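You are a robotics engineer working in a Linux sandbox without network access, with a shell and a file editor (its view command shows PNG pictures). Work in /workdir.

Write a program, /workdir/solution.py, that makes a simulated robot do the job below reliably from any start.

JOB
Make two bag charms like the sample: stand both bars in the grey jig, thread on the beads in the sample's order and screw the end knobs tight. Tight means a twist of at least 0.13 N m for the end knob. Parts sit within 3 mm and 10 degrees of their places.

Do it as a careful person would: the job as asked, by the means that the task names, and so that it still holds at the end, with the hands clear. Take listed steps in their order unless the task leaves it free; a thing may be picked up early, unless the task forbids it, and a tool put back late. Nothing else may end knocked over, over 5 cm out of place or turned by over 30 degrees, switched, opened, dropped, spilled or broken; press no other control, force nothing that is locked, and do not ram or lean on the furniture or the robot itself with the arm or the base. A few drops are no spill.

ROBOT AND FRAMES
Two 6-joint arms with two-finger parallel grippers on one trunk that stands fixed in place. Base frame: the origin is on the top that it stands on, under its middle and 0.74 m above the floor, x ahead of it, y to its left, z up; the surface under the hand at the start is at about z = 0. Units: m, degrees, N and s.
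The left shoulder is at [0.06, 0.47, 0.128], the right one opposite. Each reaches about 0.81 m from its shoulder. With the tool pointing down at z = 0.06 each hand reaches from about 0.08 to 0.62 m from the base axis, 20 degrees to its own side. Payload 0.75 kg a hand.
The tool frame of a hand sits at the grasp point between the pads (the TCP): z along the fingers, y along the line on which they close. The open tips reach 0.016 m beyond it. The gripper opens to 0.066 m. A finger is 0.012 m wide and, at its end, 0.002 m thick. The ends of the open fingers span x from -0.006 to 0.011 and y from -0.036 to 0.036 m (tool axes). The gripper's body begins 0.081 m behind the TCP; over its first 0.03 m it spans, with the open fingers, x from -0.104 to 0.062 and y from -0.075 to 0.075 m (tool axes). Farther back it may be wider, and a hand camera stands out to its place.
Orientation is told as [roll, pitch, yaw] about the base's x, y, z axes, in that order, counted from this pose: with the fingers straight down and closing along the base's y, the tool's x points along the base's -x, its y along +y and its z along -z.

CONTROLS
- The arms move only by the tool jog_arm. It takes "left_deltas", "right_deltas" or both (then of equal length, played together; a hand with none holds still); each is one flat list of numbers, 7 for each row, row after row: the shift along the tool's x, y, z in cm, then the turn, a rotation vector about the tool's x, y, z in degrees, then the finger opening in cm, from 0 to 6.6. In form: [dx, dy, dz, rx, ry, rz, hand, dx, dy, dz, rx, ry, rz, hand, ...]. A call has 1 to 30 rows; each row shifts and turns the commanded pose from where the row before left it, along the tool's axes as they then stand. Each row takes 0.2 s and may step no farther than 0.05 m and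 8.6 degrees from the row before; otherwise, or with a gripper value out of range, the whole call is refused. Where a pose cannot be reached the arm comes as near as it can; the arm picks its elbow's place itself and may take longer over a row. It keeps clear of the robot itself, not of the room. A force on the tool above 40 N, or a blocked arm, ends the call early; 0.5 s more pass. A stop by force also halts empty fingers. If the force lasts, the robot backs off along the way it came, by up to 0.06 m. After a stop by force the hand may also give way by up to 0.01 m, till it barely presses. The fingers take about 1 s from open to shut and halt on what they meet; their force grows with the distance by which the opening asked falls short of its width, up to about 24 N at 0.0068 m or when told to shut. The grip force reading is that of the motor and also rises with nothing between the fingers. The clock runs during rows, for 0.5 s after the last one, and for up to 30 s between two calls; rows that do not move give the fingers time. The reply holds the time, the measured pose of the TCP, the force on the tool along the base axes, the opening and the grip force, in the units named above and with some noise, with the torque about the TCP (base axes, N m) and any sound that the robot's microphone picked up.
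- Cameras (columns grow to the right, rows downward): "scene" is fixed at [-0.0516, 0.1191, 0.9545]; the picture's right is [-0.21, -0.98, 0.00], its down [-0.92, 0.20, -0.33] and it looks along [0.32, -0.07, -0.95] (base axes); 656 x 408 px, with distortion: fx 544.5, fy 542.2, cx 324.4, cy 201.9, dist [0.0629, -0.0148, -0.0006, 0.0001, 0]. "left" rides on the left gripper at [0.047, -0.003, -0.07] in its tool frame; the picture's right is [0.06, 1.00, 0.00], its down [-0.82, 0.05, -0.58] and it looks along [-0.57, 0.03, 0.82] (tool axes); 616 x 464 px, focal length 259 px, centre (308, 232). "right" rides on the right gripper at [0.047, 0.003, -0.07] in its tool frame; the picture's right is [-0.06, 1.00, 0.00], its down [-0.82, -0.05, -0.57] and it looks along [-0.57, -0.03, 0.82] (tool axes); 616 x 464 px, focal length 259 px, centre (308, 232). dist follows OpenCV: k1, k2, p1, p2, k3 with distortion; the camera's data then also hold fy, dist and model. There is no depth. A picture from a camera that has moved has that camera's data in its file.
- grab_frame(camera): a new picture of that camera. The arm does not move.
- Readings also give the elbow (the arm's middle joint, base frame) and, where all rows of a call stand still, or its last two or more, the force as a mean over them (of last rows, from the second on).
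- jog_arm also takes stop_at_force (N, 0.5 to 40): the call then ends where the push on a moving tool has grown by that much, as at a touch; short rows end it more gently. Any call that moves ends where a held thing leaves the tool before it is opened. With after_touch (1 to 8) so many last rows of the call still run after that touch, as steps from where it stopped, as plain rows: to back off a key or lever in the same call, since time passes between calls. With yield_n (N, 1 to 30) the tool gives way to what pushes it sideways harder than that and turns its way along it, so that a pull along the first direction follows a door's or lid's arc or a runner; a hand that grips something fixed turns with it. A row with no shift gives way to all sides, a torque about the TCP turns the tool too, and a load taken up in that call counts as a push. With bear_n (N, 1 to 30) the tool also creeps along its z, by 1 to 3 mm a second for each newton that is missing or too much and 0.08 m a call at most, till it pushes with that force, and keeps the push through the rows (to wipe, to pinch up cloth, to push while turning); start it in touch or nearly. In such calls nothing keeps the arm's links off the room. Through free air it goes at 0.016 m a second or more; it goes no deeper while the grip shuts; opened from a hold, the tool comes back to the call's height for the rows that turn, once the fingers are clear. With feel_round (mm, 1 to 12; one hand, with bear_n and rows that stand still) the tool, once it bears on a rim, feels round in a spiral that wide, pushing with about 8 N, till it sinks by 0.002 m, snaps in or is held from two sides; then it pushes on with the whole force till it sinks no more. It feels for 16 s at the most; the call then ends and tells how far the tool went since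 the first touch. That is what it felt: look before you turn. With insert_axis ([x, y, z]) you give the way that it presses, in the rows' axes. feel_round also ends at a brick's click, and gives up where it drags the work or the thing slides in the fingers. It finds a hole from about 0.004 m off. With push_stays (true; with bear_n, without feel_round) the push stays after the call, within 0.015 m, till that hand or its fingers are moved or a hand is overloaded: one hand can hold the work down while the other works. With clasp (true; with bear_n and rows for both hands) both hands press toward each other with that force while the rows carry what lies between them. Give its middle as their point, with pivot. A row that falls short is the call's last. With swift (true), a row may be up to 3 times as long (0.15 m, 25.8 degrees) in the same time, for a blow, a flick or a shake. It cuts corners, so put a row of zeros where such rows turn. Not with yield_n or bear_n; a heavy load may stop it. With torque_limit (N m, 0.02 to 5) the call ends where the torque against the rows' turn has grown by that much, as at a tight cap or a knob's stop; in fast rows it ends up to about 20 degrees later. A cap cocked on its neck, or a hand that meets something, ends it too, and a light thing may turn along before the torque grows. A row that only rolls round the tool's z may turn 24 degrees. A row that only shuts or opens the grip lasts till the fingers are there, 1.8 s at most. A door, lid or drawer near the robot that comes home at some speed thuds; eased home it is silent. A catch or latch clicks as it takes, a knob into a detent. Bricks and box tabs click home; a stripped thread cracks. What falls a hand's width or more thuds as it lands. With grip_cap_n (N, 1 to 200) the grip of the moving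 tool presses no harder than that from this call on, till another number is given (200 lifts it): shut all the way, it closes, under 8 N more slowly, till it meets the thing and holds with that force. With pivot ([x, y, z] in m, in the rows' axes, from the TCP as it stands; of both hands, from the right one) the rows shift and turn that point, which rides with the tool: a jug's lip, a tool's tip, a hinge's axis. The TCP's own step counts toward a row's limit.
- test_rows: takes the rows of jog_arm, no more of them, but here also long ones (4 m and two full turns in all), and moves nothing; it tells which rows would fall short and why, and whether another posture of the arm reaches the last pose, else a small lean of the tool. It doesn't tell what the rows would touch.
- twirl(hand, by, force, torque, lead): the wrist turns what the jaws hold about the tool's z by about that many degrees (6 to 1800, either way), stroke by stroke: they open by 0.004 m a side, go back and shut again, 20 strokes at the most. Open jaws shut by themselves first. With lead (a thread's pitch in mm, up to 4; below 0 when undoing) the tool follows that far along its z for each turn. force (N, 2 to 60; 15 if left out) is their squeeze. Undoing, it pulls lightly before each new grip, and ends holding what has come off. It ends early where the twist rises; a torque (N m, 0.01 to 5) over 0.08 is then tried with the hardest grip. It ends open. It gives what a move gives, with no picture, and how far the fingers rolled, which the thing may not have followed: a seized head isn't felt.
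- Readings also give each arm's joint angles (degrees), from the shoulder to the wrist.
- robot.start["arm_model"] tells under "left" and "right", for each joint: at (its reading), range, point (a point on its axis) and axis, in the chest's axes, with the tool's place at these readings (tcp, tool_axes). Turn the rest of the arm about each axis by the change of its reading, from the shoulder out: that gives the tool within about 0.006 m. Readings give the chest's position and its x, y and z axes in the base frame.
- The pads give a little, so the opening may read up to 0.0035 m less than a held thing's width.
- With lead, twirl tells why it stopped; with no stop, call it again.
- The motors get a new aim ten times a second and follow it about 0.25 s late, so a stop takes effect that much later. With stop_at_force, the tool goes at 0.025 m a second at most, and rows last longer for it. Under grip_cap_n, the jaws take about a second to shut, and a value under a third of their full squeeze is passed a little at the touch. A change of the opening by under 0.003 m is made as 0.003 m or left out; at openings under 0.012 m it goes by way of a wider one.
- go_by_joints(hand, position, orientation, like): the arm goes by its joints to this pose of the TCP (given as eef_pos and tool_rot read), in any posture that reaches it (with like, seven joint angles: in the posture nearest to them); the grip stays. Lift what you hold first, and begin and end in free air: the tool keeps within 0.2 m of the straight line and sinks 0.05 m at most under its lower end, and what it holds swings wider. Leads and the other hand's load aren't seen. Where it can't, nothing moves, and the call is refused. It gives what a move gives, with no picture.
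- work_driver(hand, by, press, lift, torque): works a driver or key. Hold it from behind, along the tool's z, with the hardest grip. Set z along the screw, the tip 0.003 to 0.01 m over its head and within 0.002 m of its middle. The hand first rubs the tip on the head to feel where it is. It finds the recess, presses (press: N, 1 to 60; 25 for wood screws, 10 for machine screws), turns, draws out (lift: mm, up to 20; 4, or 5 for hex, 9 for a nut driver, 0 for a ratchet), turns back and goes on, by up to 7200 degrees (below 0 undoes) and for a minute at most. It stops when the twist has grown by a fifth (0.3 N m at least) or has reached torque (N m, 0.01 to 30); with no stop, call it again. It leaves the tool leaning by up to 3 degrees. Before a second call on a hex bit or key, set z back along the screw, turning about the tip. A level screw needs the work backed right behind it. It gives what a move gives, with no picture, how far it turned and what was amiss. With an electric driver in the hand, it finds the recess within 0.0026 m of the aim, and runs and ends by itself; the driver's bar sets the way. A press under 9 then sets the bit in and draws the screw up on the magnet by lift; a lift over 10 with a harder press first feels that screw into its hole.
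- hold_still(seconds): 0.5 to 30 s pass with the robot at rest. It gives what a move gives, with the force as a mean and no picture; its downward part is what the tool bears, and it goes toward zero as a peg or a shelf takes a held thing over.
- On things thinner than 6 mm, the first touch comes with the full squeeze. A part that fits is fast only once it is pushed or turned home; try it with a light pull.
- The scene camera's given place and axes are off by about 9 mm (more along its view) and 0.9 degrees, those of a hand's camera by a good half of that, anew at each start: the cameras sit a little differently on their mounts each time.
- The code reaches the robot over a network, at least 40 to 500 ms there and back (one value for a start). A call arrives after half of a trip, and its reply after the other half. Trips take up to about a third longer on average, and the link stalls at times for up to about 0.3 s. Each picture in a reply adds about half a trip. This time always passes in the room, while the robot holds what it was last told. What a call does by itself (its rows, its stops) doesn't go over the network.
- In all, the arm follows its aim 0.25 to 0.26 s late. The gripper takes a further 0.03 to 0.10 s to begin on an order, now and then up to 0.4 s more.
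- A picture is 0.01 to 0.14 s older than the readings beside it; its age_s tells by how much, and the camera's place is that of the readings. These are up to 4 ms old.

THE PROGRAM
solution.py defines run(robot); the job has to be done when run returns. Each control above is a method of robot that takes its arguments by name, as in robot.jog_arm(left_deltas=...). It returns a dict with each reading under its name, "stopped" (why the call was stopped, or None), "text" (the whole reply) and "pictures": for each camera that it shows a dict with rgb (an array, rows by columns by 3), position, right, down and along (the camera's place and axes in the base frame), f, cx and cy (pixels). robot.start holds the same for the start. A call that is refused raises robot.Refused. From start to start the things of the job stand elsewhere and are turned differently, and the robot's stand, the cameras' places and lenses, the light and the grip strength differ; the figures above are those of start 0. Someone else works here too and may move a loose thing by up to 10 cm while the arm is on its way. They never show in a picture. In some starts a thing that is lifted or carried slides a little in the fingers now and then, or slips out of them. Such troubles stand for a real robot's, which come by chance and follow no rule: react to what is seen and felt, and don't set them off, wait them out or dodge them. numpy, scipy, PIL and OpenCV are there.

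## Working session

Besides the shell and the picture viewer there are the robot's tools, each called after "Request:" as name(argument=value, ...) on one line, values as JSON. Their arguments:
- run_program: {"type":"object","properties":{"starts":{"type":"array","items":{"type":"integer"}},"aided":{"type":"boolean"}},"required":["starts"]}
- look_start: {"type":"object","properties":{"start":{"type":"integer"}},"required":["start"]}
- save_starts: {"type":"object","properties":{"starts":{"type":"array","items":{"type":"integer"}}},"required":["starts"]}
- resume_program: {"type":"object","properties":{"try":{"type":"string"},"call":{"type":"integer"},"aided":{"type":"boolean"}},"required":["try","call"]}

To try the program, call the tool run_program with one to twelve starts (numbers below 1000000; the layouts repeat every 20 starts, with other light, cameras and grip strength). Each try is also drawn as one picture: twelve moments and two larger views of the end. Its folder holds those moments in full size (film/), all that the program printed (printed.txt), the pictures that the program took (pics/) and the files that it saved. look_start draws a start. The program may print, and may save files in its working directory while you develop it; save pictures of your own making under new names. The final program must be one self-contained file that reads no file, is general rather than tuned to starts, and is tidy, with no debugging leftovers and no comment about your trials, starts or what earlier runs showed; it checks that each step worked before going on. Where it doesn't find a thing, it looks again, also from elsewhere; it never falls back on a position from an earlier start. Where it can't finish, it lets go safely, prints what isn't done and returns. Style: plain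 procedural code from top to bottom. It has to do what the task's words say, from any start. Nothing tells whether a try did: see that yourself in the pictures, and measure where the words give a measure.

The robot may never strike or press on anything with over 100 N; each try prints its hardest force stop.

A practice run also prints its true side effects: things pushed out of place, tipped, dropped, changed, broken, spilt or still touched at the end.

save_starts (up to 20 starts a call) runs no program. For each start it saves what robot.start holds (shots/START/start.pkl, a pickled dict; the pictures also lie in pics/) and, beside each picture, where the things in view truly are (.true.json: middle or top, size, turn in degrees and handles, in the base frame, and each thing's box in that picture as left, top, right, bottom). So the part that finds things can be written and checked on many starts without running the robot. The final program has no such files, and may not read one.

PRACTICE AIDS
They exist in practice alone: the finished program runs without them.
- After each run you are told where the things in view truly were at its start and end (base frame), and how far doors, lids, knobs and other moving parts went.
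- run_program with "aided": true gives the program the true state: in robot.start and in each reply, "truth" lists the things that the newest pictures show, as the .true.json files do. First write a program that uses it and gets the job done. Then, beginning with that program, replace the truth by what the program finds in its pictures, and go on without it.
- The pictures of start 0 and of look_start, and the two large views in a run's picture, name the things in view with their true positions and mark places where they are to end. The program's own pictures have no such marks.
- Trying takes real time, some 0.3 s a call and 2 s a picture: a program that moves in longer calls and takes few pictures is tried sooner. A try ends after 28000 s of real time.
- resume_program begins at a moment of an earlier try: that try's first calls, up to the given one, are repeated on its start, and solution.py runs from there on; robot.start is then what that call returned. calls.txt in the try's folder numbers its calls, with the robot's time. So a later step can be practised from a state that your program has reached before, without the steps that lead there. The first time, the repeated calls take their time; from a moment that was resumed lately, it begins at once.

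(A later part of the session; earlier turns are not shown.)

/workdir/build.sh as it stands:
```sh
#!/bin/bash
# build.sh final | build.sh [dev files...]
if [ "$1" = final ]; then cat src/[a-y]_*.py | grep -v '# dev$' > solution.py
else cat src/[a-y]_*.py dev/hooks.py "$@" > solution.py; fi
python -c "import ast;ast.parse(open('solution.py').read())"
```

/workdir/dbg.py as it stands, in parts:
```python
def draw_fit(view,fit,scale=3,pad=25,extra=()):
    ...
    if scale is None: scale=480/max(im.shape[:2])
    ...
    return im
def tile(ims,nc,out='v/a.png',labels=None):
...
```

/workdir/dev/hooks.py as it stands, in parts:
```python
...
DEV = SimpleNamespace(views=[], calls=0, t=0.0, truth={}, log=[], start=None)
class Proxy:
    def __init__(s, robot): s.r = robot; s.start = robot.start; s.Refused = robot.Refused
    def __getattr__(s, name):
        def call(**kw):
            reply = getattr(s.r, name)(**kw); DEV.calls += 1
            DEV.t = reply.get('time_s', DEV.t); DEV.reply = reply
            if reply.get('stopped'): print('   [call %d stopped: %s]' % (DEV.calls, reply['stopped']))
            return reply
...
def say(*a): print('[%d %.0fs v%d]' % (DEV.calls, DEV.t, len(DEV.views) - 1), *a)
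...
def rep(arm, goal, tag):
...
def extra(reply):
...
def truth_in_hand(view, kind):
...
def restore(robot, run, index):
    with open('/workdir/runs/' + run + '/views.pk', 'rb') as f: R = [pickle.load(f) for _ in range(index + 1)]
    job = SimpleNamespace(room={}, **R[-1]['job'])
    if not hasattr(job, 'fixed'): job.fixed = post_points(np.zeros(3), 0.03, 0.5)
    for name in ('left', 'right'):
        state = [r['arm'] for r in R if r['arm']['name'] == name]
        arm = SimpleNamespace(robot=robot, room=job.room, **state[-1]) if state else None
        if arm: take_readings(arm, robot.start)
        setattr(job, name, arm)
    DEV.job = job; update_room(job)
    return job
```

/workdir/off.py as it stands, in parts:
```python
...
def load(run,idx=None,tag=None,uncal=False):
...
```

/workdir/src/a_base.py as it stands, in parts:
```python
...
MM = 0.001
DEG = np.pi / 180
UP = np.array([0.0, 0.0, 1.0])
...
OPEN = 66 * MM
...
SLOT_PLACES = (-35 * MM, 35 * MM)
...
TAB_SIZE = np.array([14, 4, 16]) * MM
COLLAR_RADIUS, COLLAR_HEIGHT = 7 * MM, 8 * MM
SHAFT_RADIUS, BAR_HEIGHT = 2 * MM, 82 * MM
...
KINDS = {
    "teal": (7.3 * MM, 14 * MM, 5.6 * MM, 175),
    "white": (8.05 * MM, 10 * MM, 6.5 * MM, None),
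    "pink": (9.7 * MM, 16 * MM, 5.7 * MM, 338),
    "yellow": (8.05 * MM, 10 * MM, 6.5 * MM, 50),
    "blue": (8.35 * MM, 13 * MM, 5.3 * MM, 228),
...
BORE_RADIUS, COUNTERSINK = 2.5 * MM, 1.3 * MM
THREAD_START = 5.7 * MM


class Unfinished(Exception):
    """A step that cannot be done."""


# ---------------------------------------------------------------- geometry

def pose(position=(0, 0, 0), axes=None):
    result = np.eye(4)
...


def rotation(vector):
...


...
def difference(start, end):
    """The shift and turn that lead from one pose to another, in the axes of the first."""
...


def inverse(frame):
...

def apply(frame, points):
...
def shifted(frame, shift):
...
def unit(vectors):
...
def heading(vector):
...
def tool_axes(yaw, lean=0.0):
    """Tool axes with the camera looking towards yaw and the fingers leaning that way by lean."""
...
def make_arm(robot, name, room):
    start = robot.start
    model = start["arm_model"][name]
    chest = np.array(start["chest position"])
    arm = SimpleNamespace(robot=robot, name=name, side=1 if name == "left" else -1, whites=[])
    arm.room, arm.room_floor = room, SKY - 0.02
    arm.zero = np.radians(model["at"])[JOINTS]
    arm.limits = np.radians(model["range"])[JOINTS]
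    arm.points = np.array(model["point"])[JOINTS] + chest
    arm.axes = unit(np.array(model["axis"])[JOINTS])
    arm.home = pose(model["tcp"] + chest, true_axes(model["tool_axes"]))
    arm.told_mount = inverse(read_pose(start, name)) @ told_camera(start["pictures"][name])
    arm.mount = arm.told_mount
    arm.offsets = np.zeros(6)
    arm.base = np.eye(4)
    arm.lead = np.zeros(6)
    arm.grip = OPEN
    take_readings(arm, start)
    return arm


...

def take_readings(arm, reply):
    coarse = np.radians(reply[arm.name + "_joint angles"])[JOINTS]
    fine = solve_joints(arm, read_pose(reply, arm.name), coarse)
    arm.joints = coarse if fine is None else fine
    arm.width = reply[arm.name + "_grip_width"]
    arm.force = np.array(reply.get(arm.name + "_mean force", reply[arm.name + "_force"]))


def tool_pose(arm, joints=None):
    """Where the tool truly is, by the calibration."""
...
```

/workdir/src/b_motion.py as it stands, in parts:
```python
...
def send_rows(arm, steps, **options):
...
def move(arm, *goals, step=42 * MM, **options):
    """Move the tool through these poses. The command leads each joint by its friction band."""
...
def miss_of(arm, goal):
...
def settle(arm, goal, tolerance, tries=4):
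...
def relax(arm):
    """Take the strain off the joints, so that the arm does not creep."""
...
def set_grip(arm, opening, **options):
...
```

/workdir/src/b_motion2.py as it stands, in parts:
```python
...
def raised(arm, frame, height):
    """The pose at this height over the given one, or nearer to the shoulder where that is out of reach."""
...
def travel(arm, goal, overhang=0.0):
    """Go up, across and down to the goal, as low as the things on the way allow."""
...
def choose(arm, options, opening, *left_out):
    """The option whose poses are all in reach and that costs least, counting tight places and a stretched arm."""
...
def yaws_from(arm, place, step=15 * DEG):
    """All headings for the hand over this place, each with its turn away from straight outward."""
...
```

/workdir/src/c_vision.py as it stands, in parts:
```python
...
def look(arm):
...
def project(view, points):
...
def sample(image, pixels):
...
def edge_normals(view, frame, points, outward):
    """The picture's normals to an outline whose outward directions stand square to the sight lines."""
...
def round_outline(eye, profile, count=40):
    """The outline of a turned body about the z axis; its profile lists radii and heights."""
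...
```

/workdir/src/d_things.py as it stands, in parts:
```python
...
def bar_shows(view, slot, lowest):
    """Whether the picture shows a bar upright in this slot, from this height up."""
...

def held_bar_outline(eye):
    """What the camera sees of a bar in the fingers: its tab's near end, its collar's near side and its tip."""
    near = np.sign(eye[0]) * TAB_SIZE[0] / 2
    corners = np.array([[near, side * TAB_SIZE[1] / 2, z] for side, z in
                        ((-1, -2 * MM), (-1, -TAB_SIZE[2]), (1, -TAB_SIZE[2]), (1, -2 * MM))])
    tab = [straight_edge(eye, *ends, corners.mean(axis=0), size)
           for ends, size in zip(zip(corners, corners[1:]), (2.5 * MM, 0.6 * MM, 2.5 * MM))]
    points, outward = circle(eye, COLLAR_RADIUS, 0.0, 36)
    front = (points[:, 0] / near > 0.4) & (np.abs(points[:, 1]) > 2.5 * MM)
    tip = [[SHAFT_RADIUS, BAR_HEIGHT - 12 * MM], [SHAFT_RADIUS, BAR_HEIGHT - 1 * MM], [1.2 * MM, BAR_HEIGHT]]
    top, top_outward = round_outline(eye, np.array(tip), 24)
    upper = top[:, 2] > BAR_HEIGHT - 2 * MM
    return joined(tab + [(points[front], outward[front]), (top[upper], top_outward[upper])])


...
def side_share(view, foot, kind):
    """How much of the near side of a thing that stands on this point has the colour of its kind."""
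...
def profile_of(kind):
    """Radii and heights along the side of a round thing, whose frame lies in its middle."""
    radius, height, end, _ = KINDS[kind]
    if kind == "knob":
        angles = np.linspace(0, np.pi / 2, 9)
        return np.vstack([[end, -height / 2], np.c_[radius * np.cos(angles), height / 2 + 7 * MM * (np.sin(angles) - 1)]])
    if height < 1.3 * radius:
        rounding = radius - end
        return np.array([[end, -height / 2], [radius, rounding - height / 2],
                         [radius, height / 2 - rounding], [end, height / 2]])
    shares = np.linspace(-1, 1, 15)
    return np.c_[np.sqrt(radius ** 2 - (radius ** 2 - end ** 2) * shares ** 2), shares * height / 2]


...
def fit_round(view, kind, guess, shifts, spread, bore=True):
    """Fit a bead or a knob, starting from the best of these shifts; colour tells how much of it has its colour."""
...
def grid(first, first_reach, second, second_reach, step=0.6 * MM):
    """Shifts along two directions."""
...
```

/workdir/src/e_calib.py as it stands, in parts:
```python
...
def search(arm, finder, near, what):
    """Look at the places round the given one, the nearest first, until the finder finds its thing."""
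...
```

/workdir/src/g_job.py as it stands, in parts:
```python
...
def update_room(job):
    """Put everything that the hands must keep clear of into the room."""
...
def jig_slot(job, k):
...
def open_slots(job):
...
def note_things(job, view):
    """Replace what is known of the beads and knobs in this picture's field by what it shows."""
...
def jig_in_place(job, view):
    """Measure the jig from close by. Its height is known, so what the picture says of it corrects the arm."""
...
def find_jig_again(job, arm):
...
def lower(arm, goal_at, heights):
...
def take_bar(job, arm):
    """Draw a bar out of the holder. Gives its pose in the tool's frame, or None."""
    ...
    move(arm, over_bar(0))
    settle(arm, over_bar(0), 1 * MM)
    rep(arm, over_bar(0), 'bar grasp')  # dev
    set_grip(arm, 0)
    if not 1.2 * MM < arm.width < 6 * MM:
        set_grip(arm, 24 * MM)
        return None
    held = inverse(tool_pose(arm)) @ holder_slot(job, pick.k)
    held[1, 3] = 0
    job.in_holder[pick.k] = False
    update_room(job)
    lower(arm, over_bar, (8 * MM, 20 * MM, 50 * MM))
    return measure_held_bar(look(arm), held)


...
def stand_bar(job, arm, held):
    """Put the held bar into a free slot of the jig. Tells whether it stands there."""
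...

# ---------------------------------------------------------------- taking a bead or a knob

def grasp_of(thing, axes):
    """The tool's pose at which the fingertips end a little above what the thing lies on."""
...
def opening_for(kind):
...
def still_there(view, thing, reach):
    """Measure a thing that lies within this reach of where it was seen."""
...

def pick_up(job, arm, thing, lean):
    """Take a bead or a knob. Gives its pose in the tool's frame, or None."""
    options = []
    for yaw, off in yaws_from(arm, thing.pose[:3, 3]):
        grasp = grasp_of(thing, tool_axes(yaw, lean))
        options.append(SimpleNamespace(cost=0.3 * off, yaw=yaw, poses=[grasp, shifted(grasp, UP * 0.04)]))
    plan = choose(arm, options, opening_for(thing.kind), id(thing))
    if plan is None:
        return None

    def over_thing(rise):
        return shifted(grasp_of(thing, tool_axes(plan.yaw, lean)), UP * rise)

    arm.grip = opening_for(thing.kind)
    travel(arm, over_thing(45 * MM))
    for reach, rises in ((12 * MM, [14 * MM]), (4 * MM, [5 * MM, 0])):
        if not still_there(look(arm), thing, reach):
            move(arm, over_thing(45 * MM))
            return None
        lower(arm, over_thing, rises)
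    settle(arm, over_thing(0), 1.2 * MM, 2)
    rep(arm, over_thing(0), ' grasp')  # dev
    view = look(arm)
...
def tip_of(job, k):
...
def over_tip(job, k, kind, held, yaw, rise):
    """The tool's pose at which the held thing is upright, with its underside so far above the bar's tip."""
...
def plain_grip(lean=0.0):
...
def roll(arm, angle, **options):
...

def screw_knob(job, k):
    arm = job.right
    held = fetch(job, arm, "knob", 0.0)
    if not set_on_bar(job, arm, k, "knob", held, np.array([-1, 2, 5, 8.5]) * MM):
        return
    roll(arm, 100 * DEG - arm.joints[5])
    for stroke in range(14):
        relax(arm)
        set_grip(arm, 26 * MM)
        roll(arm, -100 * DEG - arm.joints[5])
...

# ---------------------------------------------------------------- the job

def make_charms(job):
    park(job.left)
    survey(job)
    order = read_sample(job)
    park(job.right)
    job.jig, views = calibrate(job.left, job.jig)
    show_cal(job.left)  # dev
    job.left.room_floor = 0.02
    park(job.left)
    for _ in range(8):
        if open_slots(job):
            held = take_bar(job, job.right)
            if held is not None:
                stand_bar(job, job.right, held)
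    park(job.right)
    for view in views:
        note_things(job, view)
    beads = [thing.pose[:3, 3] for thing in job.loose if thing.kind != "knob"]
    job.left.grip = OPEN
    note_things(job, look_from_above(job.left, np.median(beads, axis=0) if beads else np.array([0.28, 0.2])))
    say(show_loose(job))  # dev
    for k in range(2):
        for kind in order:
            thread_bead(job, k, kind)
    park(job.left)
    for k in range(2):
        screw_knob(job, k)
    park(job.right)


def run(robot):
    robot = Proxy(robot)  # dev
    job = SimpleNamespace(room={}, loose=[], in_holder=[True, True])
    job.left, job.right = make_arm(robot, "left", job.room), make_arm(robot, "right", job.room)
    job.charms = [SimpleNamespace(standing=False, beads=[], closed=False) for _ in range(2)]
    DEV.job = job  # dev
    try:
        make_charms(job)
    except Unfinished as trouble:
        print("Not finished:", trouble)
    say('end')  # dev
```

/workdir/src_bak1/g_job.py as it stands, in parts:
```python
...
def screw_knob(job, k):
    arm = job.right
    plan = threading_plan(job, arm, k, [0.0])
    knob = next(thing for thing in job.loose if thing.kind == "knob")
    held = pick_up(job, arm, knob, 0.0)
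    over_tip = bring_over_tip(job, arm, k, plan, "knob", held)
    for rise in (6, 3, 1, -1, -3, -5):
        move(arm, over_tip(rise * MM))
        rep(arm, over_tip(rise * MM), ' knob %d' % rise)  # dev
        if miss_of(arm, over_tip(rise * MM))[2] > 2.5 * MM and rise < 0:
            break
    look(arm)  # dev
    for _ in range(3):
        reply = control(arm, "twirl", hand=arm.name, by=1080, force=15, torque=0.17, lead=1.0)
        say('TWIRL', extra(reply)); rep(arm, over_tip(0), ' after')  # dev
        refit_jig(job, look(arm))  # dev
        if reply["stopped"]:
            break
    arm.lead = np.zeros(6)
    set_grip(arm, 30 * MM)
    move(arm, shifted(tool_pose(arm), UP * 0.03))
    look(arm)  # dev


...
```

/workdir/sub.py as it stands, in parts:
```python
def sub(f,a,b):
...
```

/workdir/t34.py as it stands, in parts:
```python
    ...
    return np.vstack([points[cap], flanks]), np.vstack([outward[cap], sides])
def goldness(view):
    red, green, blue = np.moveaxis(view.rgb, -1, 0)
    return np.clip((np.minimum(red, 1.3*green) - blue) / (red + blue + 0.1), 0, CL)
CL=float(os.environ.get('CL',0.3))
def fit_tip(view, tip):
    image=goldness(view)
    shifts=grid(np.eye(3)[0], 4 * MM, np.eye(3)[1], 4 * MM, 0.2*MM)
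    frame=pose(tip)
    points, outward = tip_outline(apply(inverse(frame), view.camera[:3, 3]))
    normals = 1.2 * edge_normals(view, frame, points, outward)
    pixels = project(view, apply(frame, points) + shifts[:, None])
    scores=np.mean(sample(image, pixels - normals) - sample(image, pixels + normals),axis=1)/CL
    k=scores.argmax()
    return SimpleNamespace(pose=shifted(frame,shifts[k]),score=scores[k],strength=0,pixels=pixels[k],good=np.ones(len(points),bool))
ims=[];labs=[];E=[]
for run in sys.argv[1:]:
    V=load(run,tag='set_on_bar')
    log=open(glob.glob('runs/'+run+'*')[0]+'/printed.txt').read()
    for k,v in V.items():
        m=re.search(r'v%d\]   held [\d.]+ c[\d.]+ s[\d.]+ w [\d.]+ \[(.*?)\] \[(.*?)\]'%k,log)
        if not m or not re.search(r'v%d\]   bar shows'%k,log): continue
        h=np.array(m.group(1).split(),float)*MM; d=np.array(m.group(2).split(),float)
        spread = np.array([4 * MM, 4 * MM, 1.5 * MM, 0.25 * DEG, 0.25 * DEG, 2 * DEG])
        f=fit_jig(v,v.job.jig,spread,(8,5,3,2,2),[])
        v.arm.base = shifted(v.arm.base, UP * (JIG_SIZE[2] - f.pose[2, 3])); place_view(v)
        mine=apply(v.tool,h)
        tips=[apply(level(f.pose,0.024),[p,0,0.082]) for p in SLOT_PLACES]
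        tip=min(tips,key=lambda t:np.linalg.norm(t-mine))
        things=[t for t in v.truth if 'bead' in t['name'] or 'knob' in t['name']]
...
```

View /workdir/v/a.png

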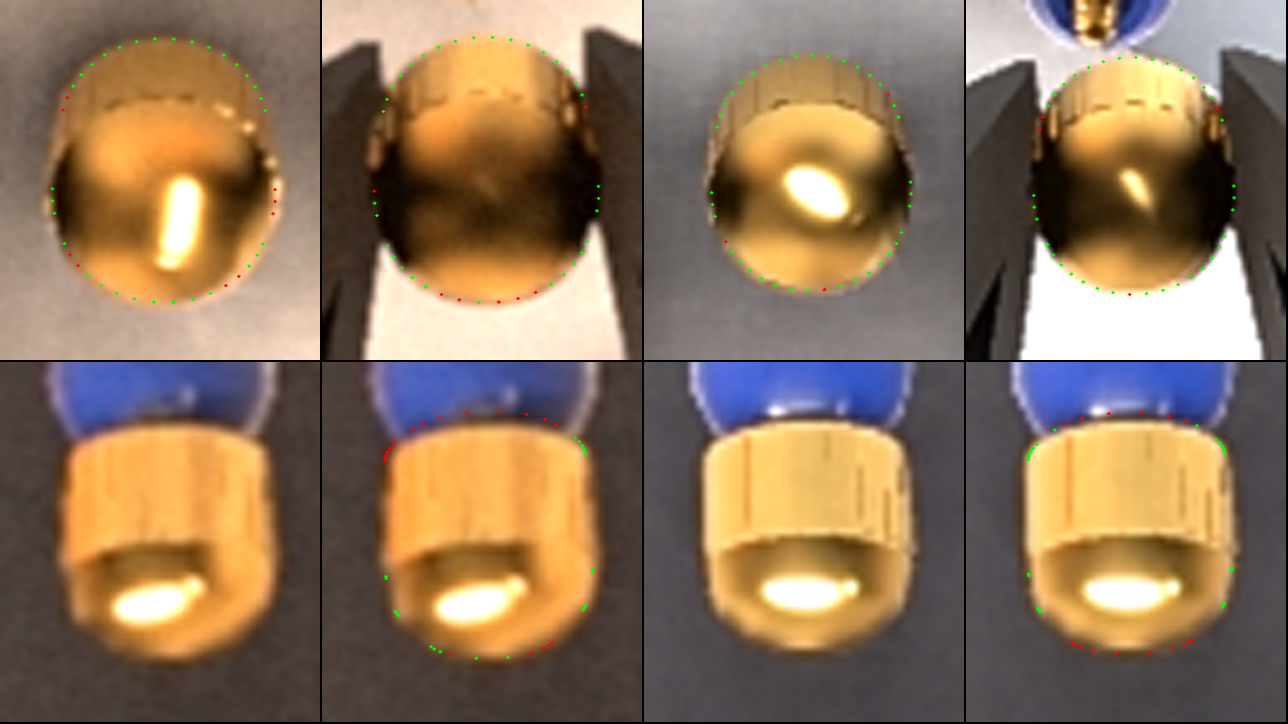

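```bash
cd /workdir && python off.py 015_start3 | sed -n 118,124p; cat > dev/e6.py <<'EOF'

def odd(r): return ' '.join(l for l in r['text'].split('\n') if l.startswith('heard'))
def knob_truth(arm, full=False):
    T = arm.robot.grab_frame(camera='right').get('truth') or []
    return ' '.join(('z%d y%d t%s' % (round(t['centre'][2] * 1000), t['yaw'], t['tilt']) if full else 'y%d' % t['yaw']) for t in T if 'knob' in t['name'] and t['centre'][2] > 0.05)
def run(robot):
    robot = Proxy(robot)
    job = restore(robot, '015_start3', 120)
    arm = job.right
    k = min(range(2), key=lambda k: np.linalg.norm(tip_of(job, k) - tool_pose(arm)[:3, 3]))
    arm.grip = 26 * MM
    def goal(d=0):
        return over_tip(job, k, "knob", plain_grip(), heading(tool_pose(arm)[:3, 1]) - np.pi / 2, -10 * MM - d)
    for stroke in range(2):
        roll(arm, -100 * DEG - arm.joints[5])
        settle(arm, goal(), 0.8 * MM)
        set_grip(arm, 0)
        move(arm, shifted(tool_pose(arm), -UP * PRESS))
        line = '%s F%.1f: ' % (knob_truth(arm, True), arm.force[2])
        start = arm.joints[5]
        for part in range(10):
            reply = send_rows(arm, [np.r_[np.zeros(5), 10 * DEG]] * 2)
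            line += '%s:%.1f/%.2f%s ' % (knob_truth(arm), (start - arm.joints[5]) / DEG + 20 * (part + 1), reply['right_torque'][2], odd(reply))
            if reply['stopped']: break
        print(line, arm.force)
        relax(arm); set_grip(arm, 26 * MM)
PRESS = 3 * MM
EOF
./build.sh dev/e6.py
```

```text
117 383 right make_charms/screw_knob/fetch/pick_up
118 385 right make_charms/screw_knob/set_on_bar
119 393 right make_charms/screw_knob/set_on_bar
120 398 right make_charms/screw_knob
121 518 right make_charms/screw_knob
122 520 right screw_knob/fetch/search/look_from_above
123 522 right screw_knob/fetch/search/look_from_above
```

Request:
resume_program(try="015_start3", call=508, aided=true)

```text
start 3: the program ran to its end; ended at 588 s after 55 calls; force stops 0; side effects: none; picture: runs/031_start3/film.png
truly, at the start (base frame, m): beading jig middle [0.248, -0.03, 0.012], turned -56.0 degrees; charm bar middle [0.226, -0.153, 0.055], turned -96.0 degrees; teal bead middle [0.279, 0.228, 0.011], turned 88.0 degrees; white bead middle [0.277, 0.142, 0.009], turned 88.0 degrees; pink bead middle [0.187, 0.23, 0.012], turned 88.0 degrees; yellow bead middle [0.185, 0.144, 0.009], turned 88.0 degrees; blue bead middle [0.186, 0.187, 0.011], turned 88.0 degrees; charm bar middle [0.221, -0.203, 0.055], turned -96.0 degrees; teal bead middle [0.234, 0.272, 0.011], turned 88.0 degrees; white bead middle [0.232, 0.186, 0.009], turned 88.0 degrees; pink bead middle [0.231, 0.143, 0.012], turned 88.0 degrees; yellow bead middle [0.188, 0.273, 0.009], turned 88.0 degrees; blue bead middle [0.278, 0.185, 0.011], turned 88.0 degrees; end knob middle [0.368, -0.206, 0.008], turned 91.0 degrees; end knob middle [0.255, -0.311, 0.008], turned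 -125.0 degrees; sample charm middle [0.477, -0.057, 0.075], turned -87.0 degrees
truly, at the end (base frame, m): beading jig middle [0.248, -0.03, 0.012], turned -56.0 degrees; charm bar middle [0.228, -0.001, 0.057], turned -56.0 degrees; teal bead middle [0.267, -0.058, 0.04], turned 107.0 degrees; white bead middle [0.267, -0.059, 0.052], turned 78.0 degrees; pink bead middle [0.228, -0.001, 0.065], turned 106.0 degrees; yellow bead middle [0.267, -0.058, 0.078], turned 77.0 degrees; blue bead middle [0.229, -0.001, 0.089], turned 83.0 degrees; charm bar middle [0.267, -0.059, 0.057], turned -58.0 degrees; teal bead middle [0.229, -0.001, 0.04], turned 115.0 degrees; white bead middle [0.228, -0.001, 0.052], turned 84.0 degrees; pink bead middle [0.267, -0.058, 0.065], turned 53.0 degrees; yellow bead middle [0.229, -0.001, 0.078], turned 75.0 degrees; blue bead middle [0.267, -0.058, 0.089], turned 40.0 degrees; end knob middle [0.267, -0.059, 0.104], turned 78.0 degrees; end knob middle [0.255, -0.311, 0.008], turned -125.0 degrees; bar holder middle [0.222, -0.179, 0.011], turned -96.0 degrees
z104 y-174 t1 F11.7: y167:0.5/0.01 y146:0.3/0.05 y127:0.7/0.09 y108:1.0/0.15 y94:0.8/0.14 y89:1.2/0.17 y88:1.0/0.15 y86:1.0/0.14 y86:0.5/0.09 y85:0.6/0.11  [-2.4 -7.1  1.6]
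z104 y88 t1 F9.1: y84:1.2/0.17 y83:1.0/0.06 y82:0.8/0.10 y81:1.3/0.17 y80:1.1/0.14 y79:1.2/0.15 y79:1.0/0.12 y78:1.0/0.15 y77:0.9/0.17 y76:0.9/0.12  [-2.3 -5.9  1.2]
```

```bash
cd /workdir && cp -r src src_bak2 && cat sub.py && cat > t38.py <<'EOF'
from off import *
order=['teal','white','pink','yellow','blue']
for run in sys.argv[1:]:
    V=load(run,tag='thread_bead')
    for k,v in V.items():
        if not v.tag.endswith('thread_bead'): continue
        slots=[v.job.jig@pose([p,0,0]) for p in SLOT_PLACES]
        j=min(range(2),key=lambda j:np.linalg.norm(slots[j][:3,3]-v.tool[:3,3]))
        beads=v.job.charms[j].beads
        foot=slots[j][:3,3]+UP*(9*MM+sum(KINDS[b][1] for b in beads))
        kind=order[len(beads)]
        print(k,kind,'%.2f'%side_share(v,foot,kind),'others',{b:round(side_share(v,foot+UP*KINDS[kind][1],b),2) for b in order if b!=kind})
EOF
python t38.py 015_start0 015_start3
```

```text
def sub(f,a,b):
    s=open(f).read(); assert s.count(a)==1,(f,a,s.count(a)); open(f,'w').write(s.replace(a,b))
46 teal 0.73 others {'white': np.float64(0.0), 'pink': np.float64(0.0), 'yellow': np.float64(0.0), 'blue': np.float64(0.0)}
53 white 0.00 others {'teal': np.float64(0.53), 'pink': np.float64(0.0), 'yellow': np.float64(0.0), 'blue': np.float64(0.0)}
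64 pink 1.00 others {'teal': np.float64(0.0), 'white': np.float64(0.0), 'yellow': np.float64(0.0), 'blue': np.float64(0.0)}
73 yellow 0.93 others {'teal': np.float64(0.0), 'white': np.float64(0.0), 'pink': np.float64(0.0), 'blue': np.float64(0.0)}
80 blue 1.00 others {'teal': np.float64(0.0), 'white': np.float64(0.4), 'pink': np.float64(0.0), 'yellow': np.float64(0.13)}
92 teal 0.47 others {'white': np.float64(0.0), 'pink': np.float64(0.0), 'yellow': np.float64(0.0), 'blue': np.float64(0.0)}
99 white 1.00 others {'teal': np.float64(0.0), 'pink': np.float64(0.0), 'yellow': np.float64(0.0), 'blue': np.float64(0.0)}
108 pink 0.40 others {'teal': np.float64(0.0), 'white': np.float64(0.0), 'yellow': np.float64(0.0), 'blue': np.float64(0.0)}
115 yellow 1.00 others {'teal': np.float64(0.0), 'white': np.float64(0.0), 'pink': np.float64(0.0), 'blue': np.float64(0.0)}
127 blue 0.60 others {'teal': np.float64(0.0), 'white': np.float64(0.0), 'pink': np.float64(0.0), 'yellow': np.float64(0.0)}
50 teal 1.00 others {'white': np.float64(0.0), 'pink': np.float64(0.0), 'yellow': np.float64(0.0), 'blue': np.float64(0.0)}
57 white 1.00 others {'teal': np.float64(0.0), 'pink': np.float64(0.0), 'yellow': np.float64(0.0), 'blue': np.float64(0.0)}
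64 pink 1.00 others {'teal': np.float64(0.0), 'white': np.float64(0.0), 'yellow': np.float64(0.0), 'blue': np.float64(0.0)}
71 yellow 1.00 others {'teal': np.float64(0.0), 'white': np.float64(0.0), 'pink': np.float64(0.0), 'blue': np.float64(0.0)}
78 blue 0.80 others {'teal': np.float64(0.0), 'white': np.float64(0.0), 'pink': np.float64(0.0), 'yellow': np.float64(0.0)}
85 teal 0.87 others {'white': np.float64(0.0), 'pink': np.float64(0.0), 'yellow': np.float64(0.0), 'blue': np.float64(0.0)}
92 white 1.00 others {'teal': np.float64(0.0), 'pink': np.float64(0.0), 'yellow': np.float64(0.0), 'blue': np.float64(0.0)}
99 pink 0.87 others {'teal': np.float64(0.0), 'white': np.float64(0.0), 'yellow': np.float64(0.0), 'blue': np.float64(0.0)}
106 yellow 0.93 others {'teal': np.float64(0.0), 'white': np.float64(0.0), 'pink': np.float64(0.0), 'blue': np.float64(0.0)}
113 blue 0.80 others {'teal': np.float64(0.0), 'white': np.float64(0.0), 'pink': np.float64(0.0), 'yellow': np.float64(0.0)}
```

```bash
cd /workdir && python - <<'EOF'
from sub import sub
sub('src/a_base.py','COLLAR_RADIUS, COLLAR_HEIGHT = 7 * MM, 8 * MM','COLLAR_RADIUS, COLLAR_HEIGHT = 7 * MM, 9 * MM')
sub('src/a_base.py','''THREAD_START = 5.7 * MM

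''','''KNOB_PROFILE = np.array([[6.6, -8], [7.6, -7], [7.6, 2], [6.9, 4.4], [4.3, 6.7], [0, 8]]) * MM
THREAD_START, THREAD_PITCH, THREAD_TURNS = 5.7 * MM, 0.7 * MM, 6
TIGHT = 0.13

''')
sub('src/a_base.py','''    """A step that cannot be done."""
''','''    """A step that cannot be done."""


class Dropped(Exception):
    """A held thing has left the fingers."""
''')
sub('src/a_base.py','''    arm.grip = OPEN
''','''    arm.grip, arm.holding = OPEN, None
''')
sub('src/b_motion.py','''    take_readings(arm, reply)
    return reply
''','''    take_readings(arm, reply)
    if arm.holding and arm.width < (1.2 * MM if arm.holding == "bar" else 9 * MM):
        arm.holding, arm.lead = None, np.zeros(6)
        raise Dropped
    return reply
''')
sub('src/b_motion.py','''    arm.grip = opening
''','''    arm.grip, arm.holding = opening, None
''')
sub('src/d_things.py','''        angles = np.linspace(0, np.pi / 2, 9)
        return np.vstack([[end, -height / 2], np.c_[radius * np.cos(angles), height / 2 + 7 * MM * (np.sin(angles) - 1)]])
''','''        return KNOB_PROFILE
''')
sub('src/d_things.py','''def held_bar_outline(eye):''','''def goldness(view):
    red, green, blue = np.moveaxis(view.rgb, -1, 0)
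    return np.clip((np.minimum(red, 1.3 * green) - blue) / (red + blue + 0.1) / 0.3, 0, 1)


def tip_outline(eye):
    """The outline of a bar's threaded end, whose frame lies at the very tip."""
    end = np.array([[SHAFT_RADIUS, -30 * MM], [SHAFT_RADIUS, -2 * MM], [0.9 * MM, 0]])
    points, outward = round_outline(eye, end, 24)
    cap = points[:, 2] > -3 * MM
    sides = np.outer(np.tile([-1, 1], 5), unit(np.cross(eye, UP)))
    flanks = sides * SHAFT_RADIUS - np.outer(np.repeat(np.arange(3, 8), 2) * MM, UP)
    return np.vstack([points[cap], flanks]), np.vstack([outward[cap], sides])


def tip_shift(view, tip):
    """How far the picture shows a bar's tip beside this point, or None if it shows none there."""
    points, outward = tip_outline(view.camera[:3, 3] - tip)
    normals = 1.2 * edge_normals(view, pose(tip), points, outward)
    shifts = grid(np.eye(3)[0], 5 * MM, np.eye(3)[1], 5 * MM, 0.2 * MM)
    pixels = project(view, tip + points + shifts[:, None])
    image = goldness(view)
    scores = np.mean(sample(image, pixels - normals) - sample(image, pixels + normals), axis=1)
    say('  tip %.2f' % scores.max(), shifts[scores.argmax()] / MM)  # dev
    return shifts[scores.argmax()] if scores.max() > 0.45 else None


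def held_bar_outline(eye):''')
s=open('src/g_job.py').read()
a=s.index('def pick_up('); b=s.index('# ---------------------------------------------------------------- the job')
new='''def pick_up(job, arm, thing, leans):
    """Take a bead or a knob, leaning as little from the first lean as will do. Gives its pose in the tool's frame."""
    options = []
    for lean in leans:
        for yaw, off in yaws_from(arm, thing.pose[:3, 3]):
            grasp = grasp_of(thing, tool_axes(yaw, lean))
            options.append(SimpleNamespace(cost=0.3 * off + 8 * abs(lean - leans[0]), yaw=yaw, lean=lean,
                                           poses=[grasp, shifted(grasp, UP * 0.04)]))
    plan = choose(arm, options, opening_for(thing.kind), id(thing))
    if plan is None:
        return None

    def over_thing(rise):
        return shifted(grasp_of(thing, tool_axes(plan.yaw, plan.lean)), UP * rise)

    arm.grip = opening_for(thing.kind)
    travel(arm, over_thing(45 * MM))
    for reach, rises in ((12 * MM, [14 * MM]), (4 * MM, [5 * MM, 0])):
        if not still_there(look(arm), thing, reach):
            move(arm, over_thing(45 * MM))
            return None
        lower(arm, over_thing, rises)
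    settle(arm, over_thing(0), 1.2 * MM, 2)
    rep(arm, over_thing(0), ' grasp')  # dev
    view = look(arm)
    if not still_there(view, thing, 4 * MM) or np.abs(miss_of(arm, over_thing(0))).max() > 3 * MM:
        move(arm, over_thing(45 * MM))
        return None
    held = inverse(view.tool) @ pose(thing.pose[:3, 3], rotation(UP * plan.yaw))
    held[1, 3] = 0
    set_grip(arm, 0)
    arm.holding = thing.kind
    job.loose = [other for other in job.loose if other is not thing]
    update_room(job)
    move(arm, over_thing(35 * MM))
    return measure_held(look(arm), held)


def measure_held(view, held):
    """The pose of the held bead or knob in the tool's frame, as the picture shows it."""
    kind, guess = view.arm.holding, view.tool @ held
    shifts = grid(UP, 9 * MM, view.tool[:3, 1], 1.5 * MM, 0.3 * MM)
    fit = fit_round(view, kind, guess, shifts, np.r_[0.5 * MM, 1 * MM, 1 * MM, np.array([0.01, 2, 0.01]) * DEG])
    slid = np.linalg.norm(fit.pose[:3, 3] - guess[:3, 3]) > 2.5 * MM or fit.score < 0.6
    if slid:
        fit = fit_round(view, kind, guess, shifts, np.r_[4 * MM, 1 * MM, 4 * MM, np.array([0.01, 10, 0.01]) * DEG])
    say('  held%s %.2f c%.2f s%.2f w %.1f' % (' SLID' * int(slid), fit.score, fit.colour, fit.strength, view.grip / MM), held[:3, 3] / MM, difference(view.tool @ held, fit.pose)[[0, 1, 2, 4]] * [1000, 1000, 1000, 57.3], truth_in_hand(view, kind))  # dev
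    return pose(apply(inverse(view.tool), fit.pose[:3, 3]), held[:3, :3]) if fit.score > 0.4 else held


def fetch(job, arm, kind, leans):
    """Find a thing of this kind and take it. Gives its pose in the tool's frame."""
    near = np.array([0.28, arm.side * 0.2, 0])

    def found(view):
        note_things(job, view)
        return next((thing for thing in job.loose if thing.kind == kind), None)

    thing = next((thing for thing in job.loose if thing.kind == kind), None)
    for _ in range(6):
        if thing is None:
            arm.grip = OPEN
            thing = search(arm, found, near, f"a {kind} part")
        held = pick_up(job, arm, thing, leans)
        if held is not None:
            return held
        near = thing.pose[:3, 3]
        job.loose = [other for other in job.loose if other is not thing]
        thing = None
    raise Unfinished(f"a {kind} part cannot be picked up")


# ---------------------------------------------------------------- threading and screwing

def tip_of(job, k):
    return apply(jig_slot(job, k), [0, 0, BAR_HEIGHT])


def over_tip(tip, kind, held, yaw, rise):
    """The tool's pose at which the held thing is upright, with its underside so far above the bar's tip."""
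    return pose(tip + UP * (KINDS[kind][1] / 2 + rise), rotation(UP * yaw)) @ inverse(held)


def threading_plan(job, arm, k, kind, grips):
    """The best heading for the hand at the bar, with the best of these ways to hold the thing."""
    options = [SimpleNamespace(cost=cost + 0.3 * off, yaw=yaw, lean=np.arcsin(-held[0, 2]),
                               poses=[over_tip(tip_of(job, k), kind, held, yaw, rise) for rise in (32 * MM, -24 * MM)])
               for cost, held in grips for yaw, off in yaws_from(arm, tip_of(job, k))]
    plan = choose(arm, options, 30 * MM, ("charm", k), "jig")
    if plan is None:
        raise Unfinished("a bar is out of reach")
    return plan


def plain_grip(lean=0.0):
    return pose([0, 0, 11 * MM], tool_axes(0, lean).T)


def set_on_bar(job, arm, k, held, depths):
    """Lower the held thing over the bar's tip through these depths. Gives the place of the tip."""
    kind = arm.holding
    for trial in np.array([[0, 0], [0, 0], [1.3, 0], [-1.3, 0], [0, 1.3], [0, -1.3], [2.4, 0], [-2.4, 0]]) * MM:
        yaw = threading_plan(job, arm, k, kind, [(0, held)]).yaw
        hover = over_tip(tip_of(job, k) + rotation(UP * yaw) @ [2 * MM, 0, 0], kind, held, yaw, 30 * MM)
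        travel(arm, hover, 5 * MM)
        settle(arm, hover, 1.5 * MM, 2)
        view = look(arm)
        in_place = jig_in_place(job, view)
        held = measure_held(view, held)
        if not in_place:
            find_jig_again(job, arm)
            continue
        shift = tip_shift(view, tip_of(job, k))
        say('  bar shows', bar_shows(view, jig_slot(job, k), 70 * MM))  # dev
        tip = tip_of(job, k) + (0 if shift is None else shift)
        say('  AIM', np.round(apply(view.tool, held[:3, 3]) - tip, 5).tolist(), 'yaw %.0f' % (yaw / DEG))  # dev

        def goal(rise):
            return over_tip(tip + rotation(UP * yaw) @ np.r_[trial, 0], kind, held, yaw, rise)

        lower(arm, goal, (12 * MM, 6 * MM))
        settle(arm, goal(5 * MM), 1 * MM, 3)
        rep(arm, goal(5 * MM), ' over')  # dev
        for depth in depths:
            move(arm, goal(-depth))
            rep(arm, goal(-depth), ' on %.0f' % (depth / MM))  # dev
            if miss_of(arm, goal(-depth))[2] > 4 * MM:
                break
        if miss_of(arm, goal(0))[2] < -(4 * MM if kind == "knob" else 9 * MM):
            return tip
        say('MISSED')  # dev
        move(arm, shifted(tool_pose(arm), UP * 15 * MM))
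    raise Unfinished(f"a {kind} part does not go onto its bar")


def stack_top(job, k):
    return apply(jig_slot(job, k), UP * (COLLAR_HEIGHT + sum(KINDS[kind][1] for kind in job.charms[k].beads)))


def thread_bead(job, k, kind):
    arm = job.left
    grips = [(2 * lean, plain_grip(lean)) for lean in np.radians([0, 10, 20, 30, 38])]
    held = fetch(job, arm, kind, threading_plan(job, arm, k, kind, grips).lean + np.radians([0, 12, -12]))
    set_on_bar(job, arm, k, held, np.array([-1, 2, 5, 8, 13, 20]) * MM)
    set_grip(arm, opening_for(kind))
    move(arm, shifted(tool_pose(arm), UP * 40 * MM))
    view = look(arm)
    jig_in_place(job, view)
    say('THREADED', kind, '%.2f' % side_share(view, stack_top(job, k), kind))  # dev
    if side_share(view, stack_top(job, k), kind) > 0.2:
        job.charms[k].beads.append(kind)


def roll(arm, angle, row=20 * DEG, lead=0.0, **options):
    count = int(abs(angle) / row) + 1
    step = np.array([0, 0, lead / (2 * np.pi), 0, 0, 1]) * angle / count
    return send_rows(arm, [step] * count, **options)


def grip_knob(arm, tip, depth, start):
    """Open the fingers, roll the wrist back to this angle, take the knob anew and press it down a little."""
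    relax(arm)
    set_grip(arm, 26 * MM)
    roll(arm, start - arm.joints[5])
    goal = over_tip(tip, "knob", plain_grip(), heading(tool_pose(arm)[:3, 1]) - np.pi / 2, -depth)
    settle(arm, goal, 0.8 * MM)
    rep(arm, goal, ' regrip')  # dev
    set_grip(arm, 0)
    arm.holding = "knob"
    move(arm, shifted(tool_pose(arm), -UP * 2 * MM))


def screw_knob(job, k):
    arm = job.right
    held = fetch(job, arm, "knob", np.radians([0, 12, -12, 24, -24]))
    tip = set_on_bar(job, arm, k, held, np.array([-1, 2, 5, 8.5]) * MM)
    turned = 0.0
    for stroke in range(24):
        depth = THREAD_START + min(turned / (2 * np.pi), THREAD_TURNS) * THREAD_PITCH
        grip_knob(arm, tip, depth, -110 * DEG)
        start = arm.joints[5]
        reply = roll(arm, 220 * DEG, 15 * DEG, THREAD_PITCH, torque_limit=0.1)
        turned += arm.joints[5] - start
        say('   stroke', stroke, 'turned %.0f' % (turned / DEG), 'Tz', reply['right_torque'][2], knob_truth(arm), odd(reply))  # dev
        if not reply["stopped"] and reply["right_torque"][2] < 0.11:
            continue
        arm.lead = np.zeros(6)
        grip_knob(arm, tip, depth, -30 * DEG)
        start = arm.joints[5]
        reply = roll(arm, 60 * DEG, 4 * DEG, torque_limit=TIGHT + 0.03)
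        say('   FINAL rolled %.0f' % ((arm.joints[5] - start) / DEG), 'Tz', reply['right_torque'][2], knob_truth(arm), odd(reply))  # dev
        stopped = reply["stopped"]
        mid = arm.joints[5]  # dev
        reply = roll(arm, 12 * DEG, 4 * DEG)
        twist = np.mean([send_rows(arm, [np.zeros(6)])["right_torque"][2] for _ in range(3)] + [reply["right_torque"][2]])
        say('   EXTRA lag %.1f' % (12 - (arm.joints[5] - mid) / DEG), 'Tz', reply['right_torque'][2], 'mean %.3f' % twist, knob_truth(arm), odd(reply))  # dev
        turned += arm.joints[5] - start
        if stopped or twist > 0.1:
            job.charms[k].closed = True
            break
    relax(arm)
    set_grip(arm, 30 * MM)
    move(arm, shifted(tool_pose(arm), UP * 0.035))


def persist(arm, step, *arguments):
    """Try a step; if what the hand holds slips out of it, lift the hand and leave the step undone."""
    try:
        step(*arguments)
    except Dropped:
        say('DROPPED at', tool_pose(arm)[:3, 3] / MM, traceback.format_exc().count('\\n'), [f.name for f in traceback.extract_tb(__import__('sys').exc_info()[2])], extra(DEV.reply))  # dev
        set_grip(arm, OPEN / 2)
        move(arm, raised(arm, tool_pose(arm), 0.16))
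        dev_drop(arm)  # dev


'''
s=s[:a]+new+s[b:]
s=s.replace('''    for _ in range(8):
        if open_slots(job):
            held = take_bar(job, job.right)
            if held is not None:
                stand_bar(job, job.right, held)
''','''    for _ in range(8):
        if open_slots(job):
            persist(job.right, move_bar, job)
''').replace('''        for kind in order:
            thread_bead(job, k, kind)
''','''        for _ in range(len(order) + 4):
            if len(job.charms[k].beads) < len(order):
                persist(job.left, thread_bead, job, k, order[len(job.charms[k].beads)])
''').replace('''        screw_knob(job, k)
''','''        for _ in range(3):
            if not job.charms[k].closed:
                persist(job.right, screw_knob, job, k)
''').replace('''# ---------------------------------------------------------------- taking a bead''','''def move_bar(job):
    held = take_bar(job, job.right)
    if held is not None:
        stand_bar(job, job.right, held)


# ---------------------------------------------------------------- taking a bead''').replace('''    held[1, 3] = 0
    job.in_holder''','''    held[1, 3] = 0
    arm.holding = "bar"
    job.in_holder''').replace("    say('end')  # dev","    say('end', [(c.standing, len(c.beads), c.closed) for c in job.charms])  # dev")
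open('src/g_job.py','w').write(s)
open('dev/hooks.py','a').write('''
def odd(r): return ' '.join(l for l in r['text'].split('\\n') if l.startswith('heard'))
def knob_truth(arm):
    if not DEV.aided: return ''
    T = arm.robot.r.grab_frame(camera='right').get('truth') or []; DEV.calls += 1
    return ' '.join('z%d y%d t%s' % (round(t['centre'][2] * 1000), t['yaw'], t['tilt']) for t in T if 'knob' in t['name'] and np.linalg.norm(t['centre'] - tool_pose(arm)[:3, 3]) < 0.04)
def dev_drop(arm):
    if not DEV.aided: return
    T = arm.robot.r.grab_frame(camera='scene').get('truth') or []; DEV.calls += 1
    say('  lying:', [(t['name'], t['centre'], t['tilt']) for t in T if t['tilt'] > 10])
''')
sub('dev/hooks.py',"s.Refused = robot.Refused","s.Refused = robot.Refused; DEV.aided = 'truth' in robot.start")
sub('dev/hooks.py',"            if reply.get('stopped'): print('   [call %d stopped: %s]' % (DEV.calls, reply['stopped']))","            if reply.get('stopped'): print('   [call %d stopped: %s]' % (DEV.calls, reply['stopped'][:150]))\n            if odd(reply): print('   [call %d %s]' % (DEV.calls, odd(reply)))")
sub('dev/hooks.py',"        if arm: take_readings(arm, robot.start)","        if arm: take_readings(arm, robot.start); arm.holding = getattr(arm, 'holding', None)")
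EOF
./build.sh
```

```text
(no output)
```

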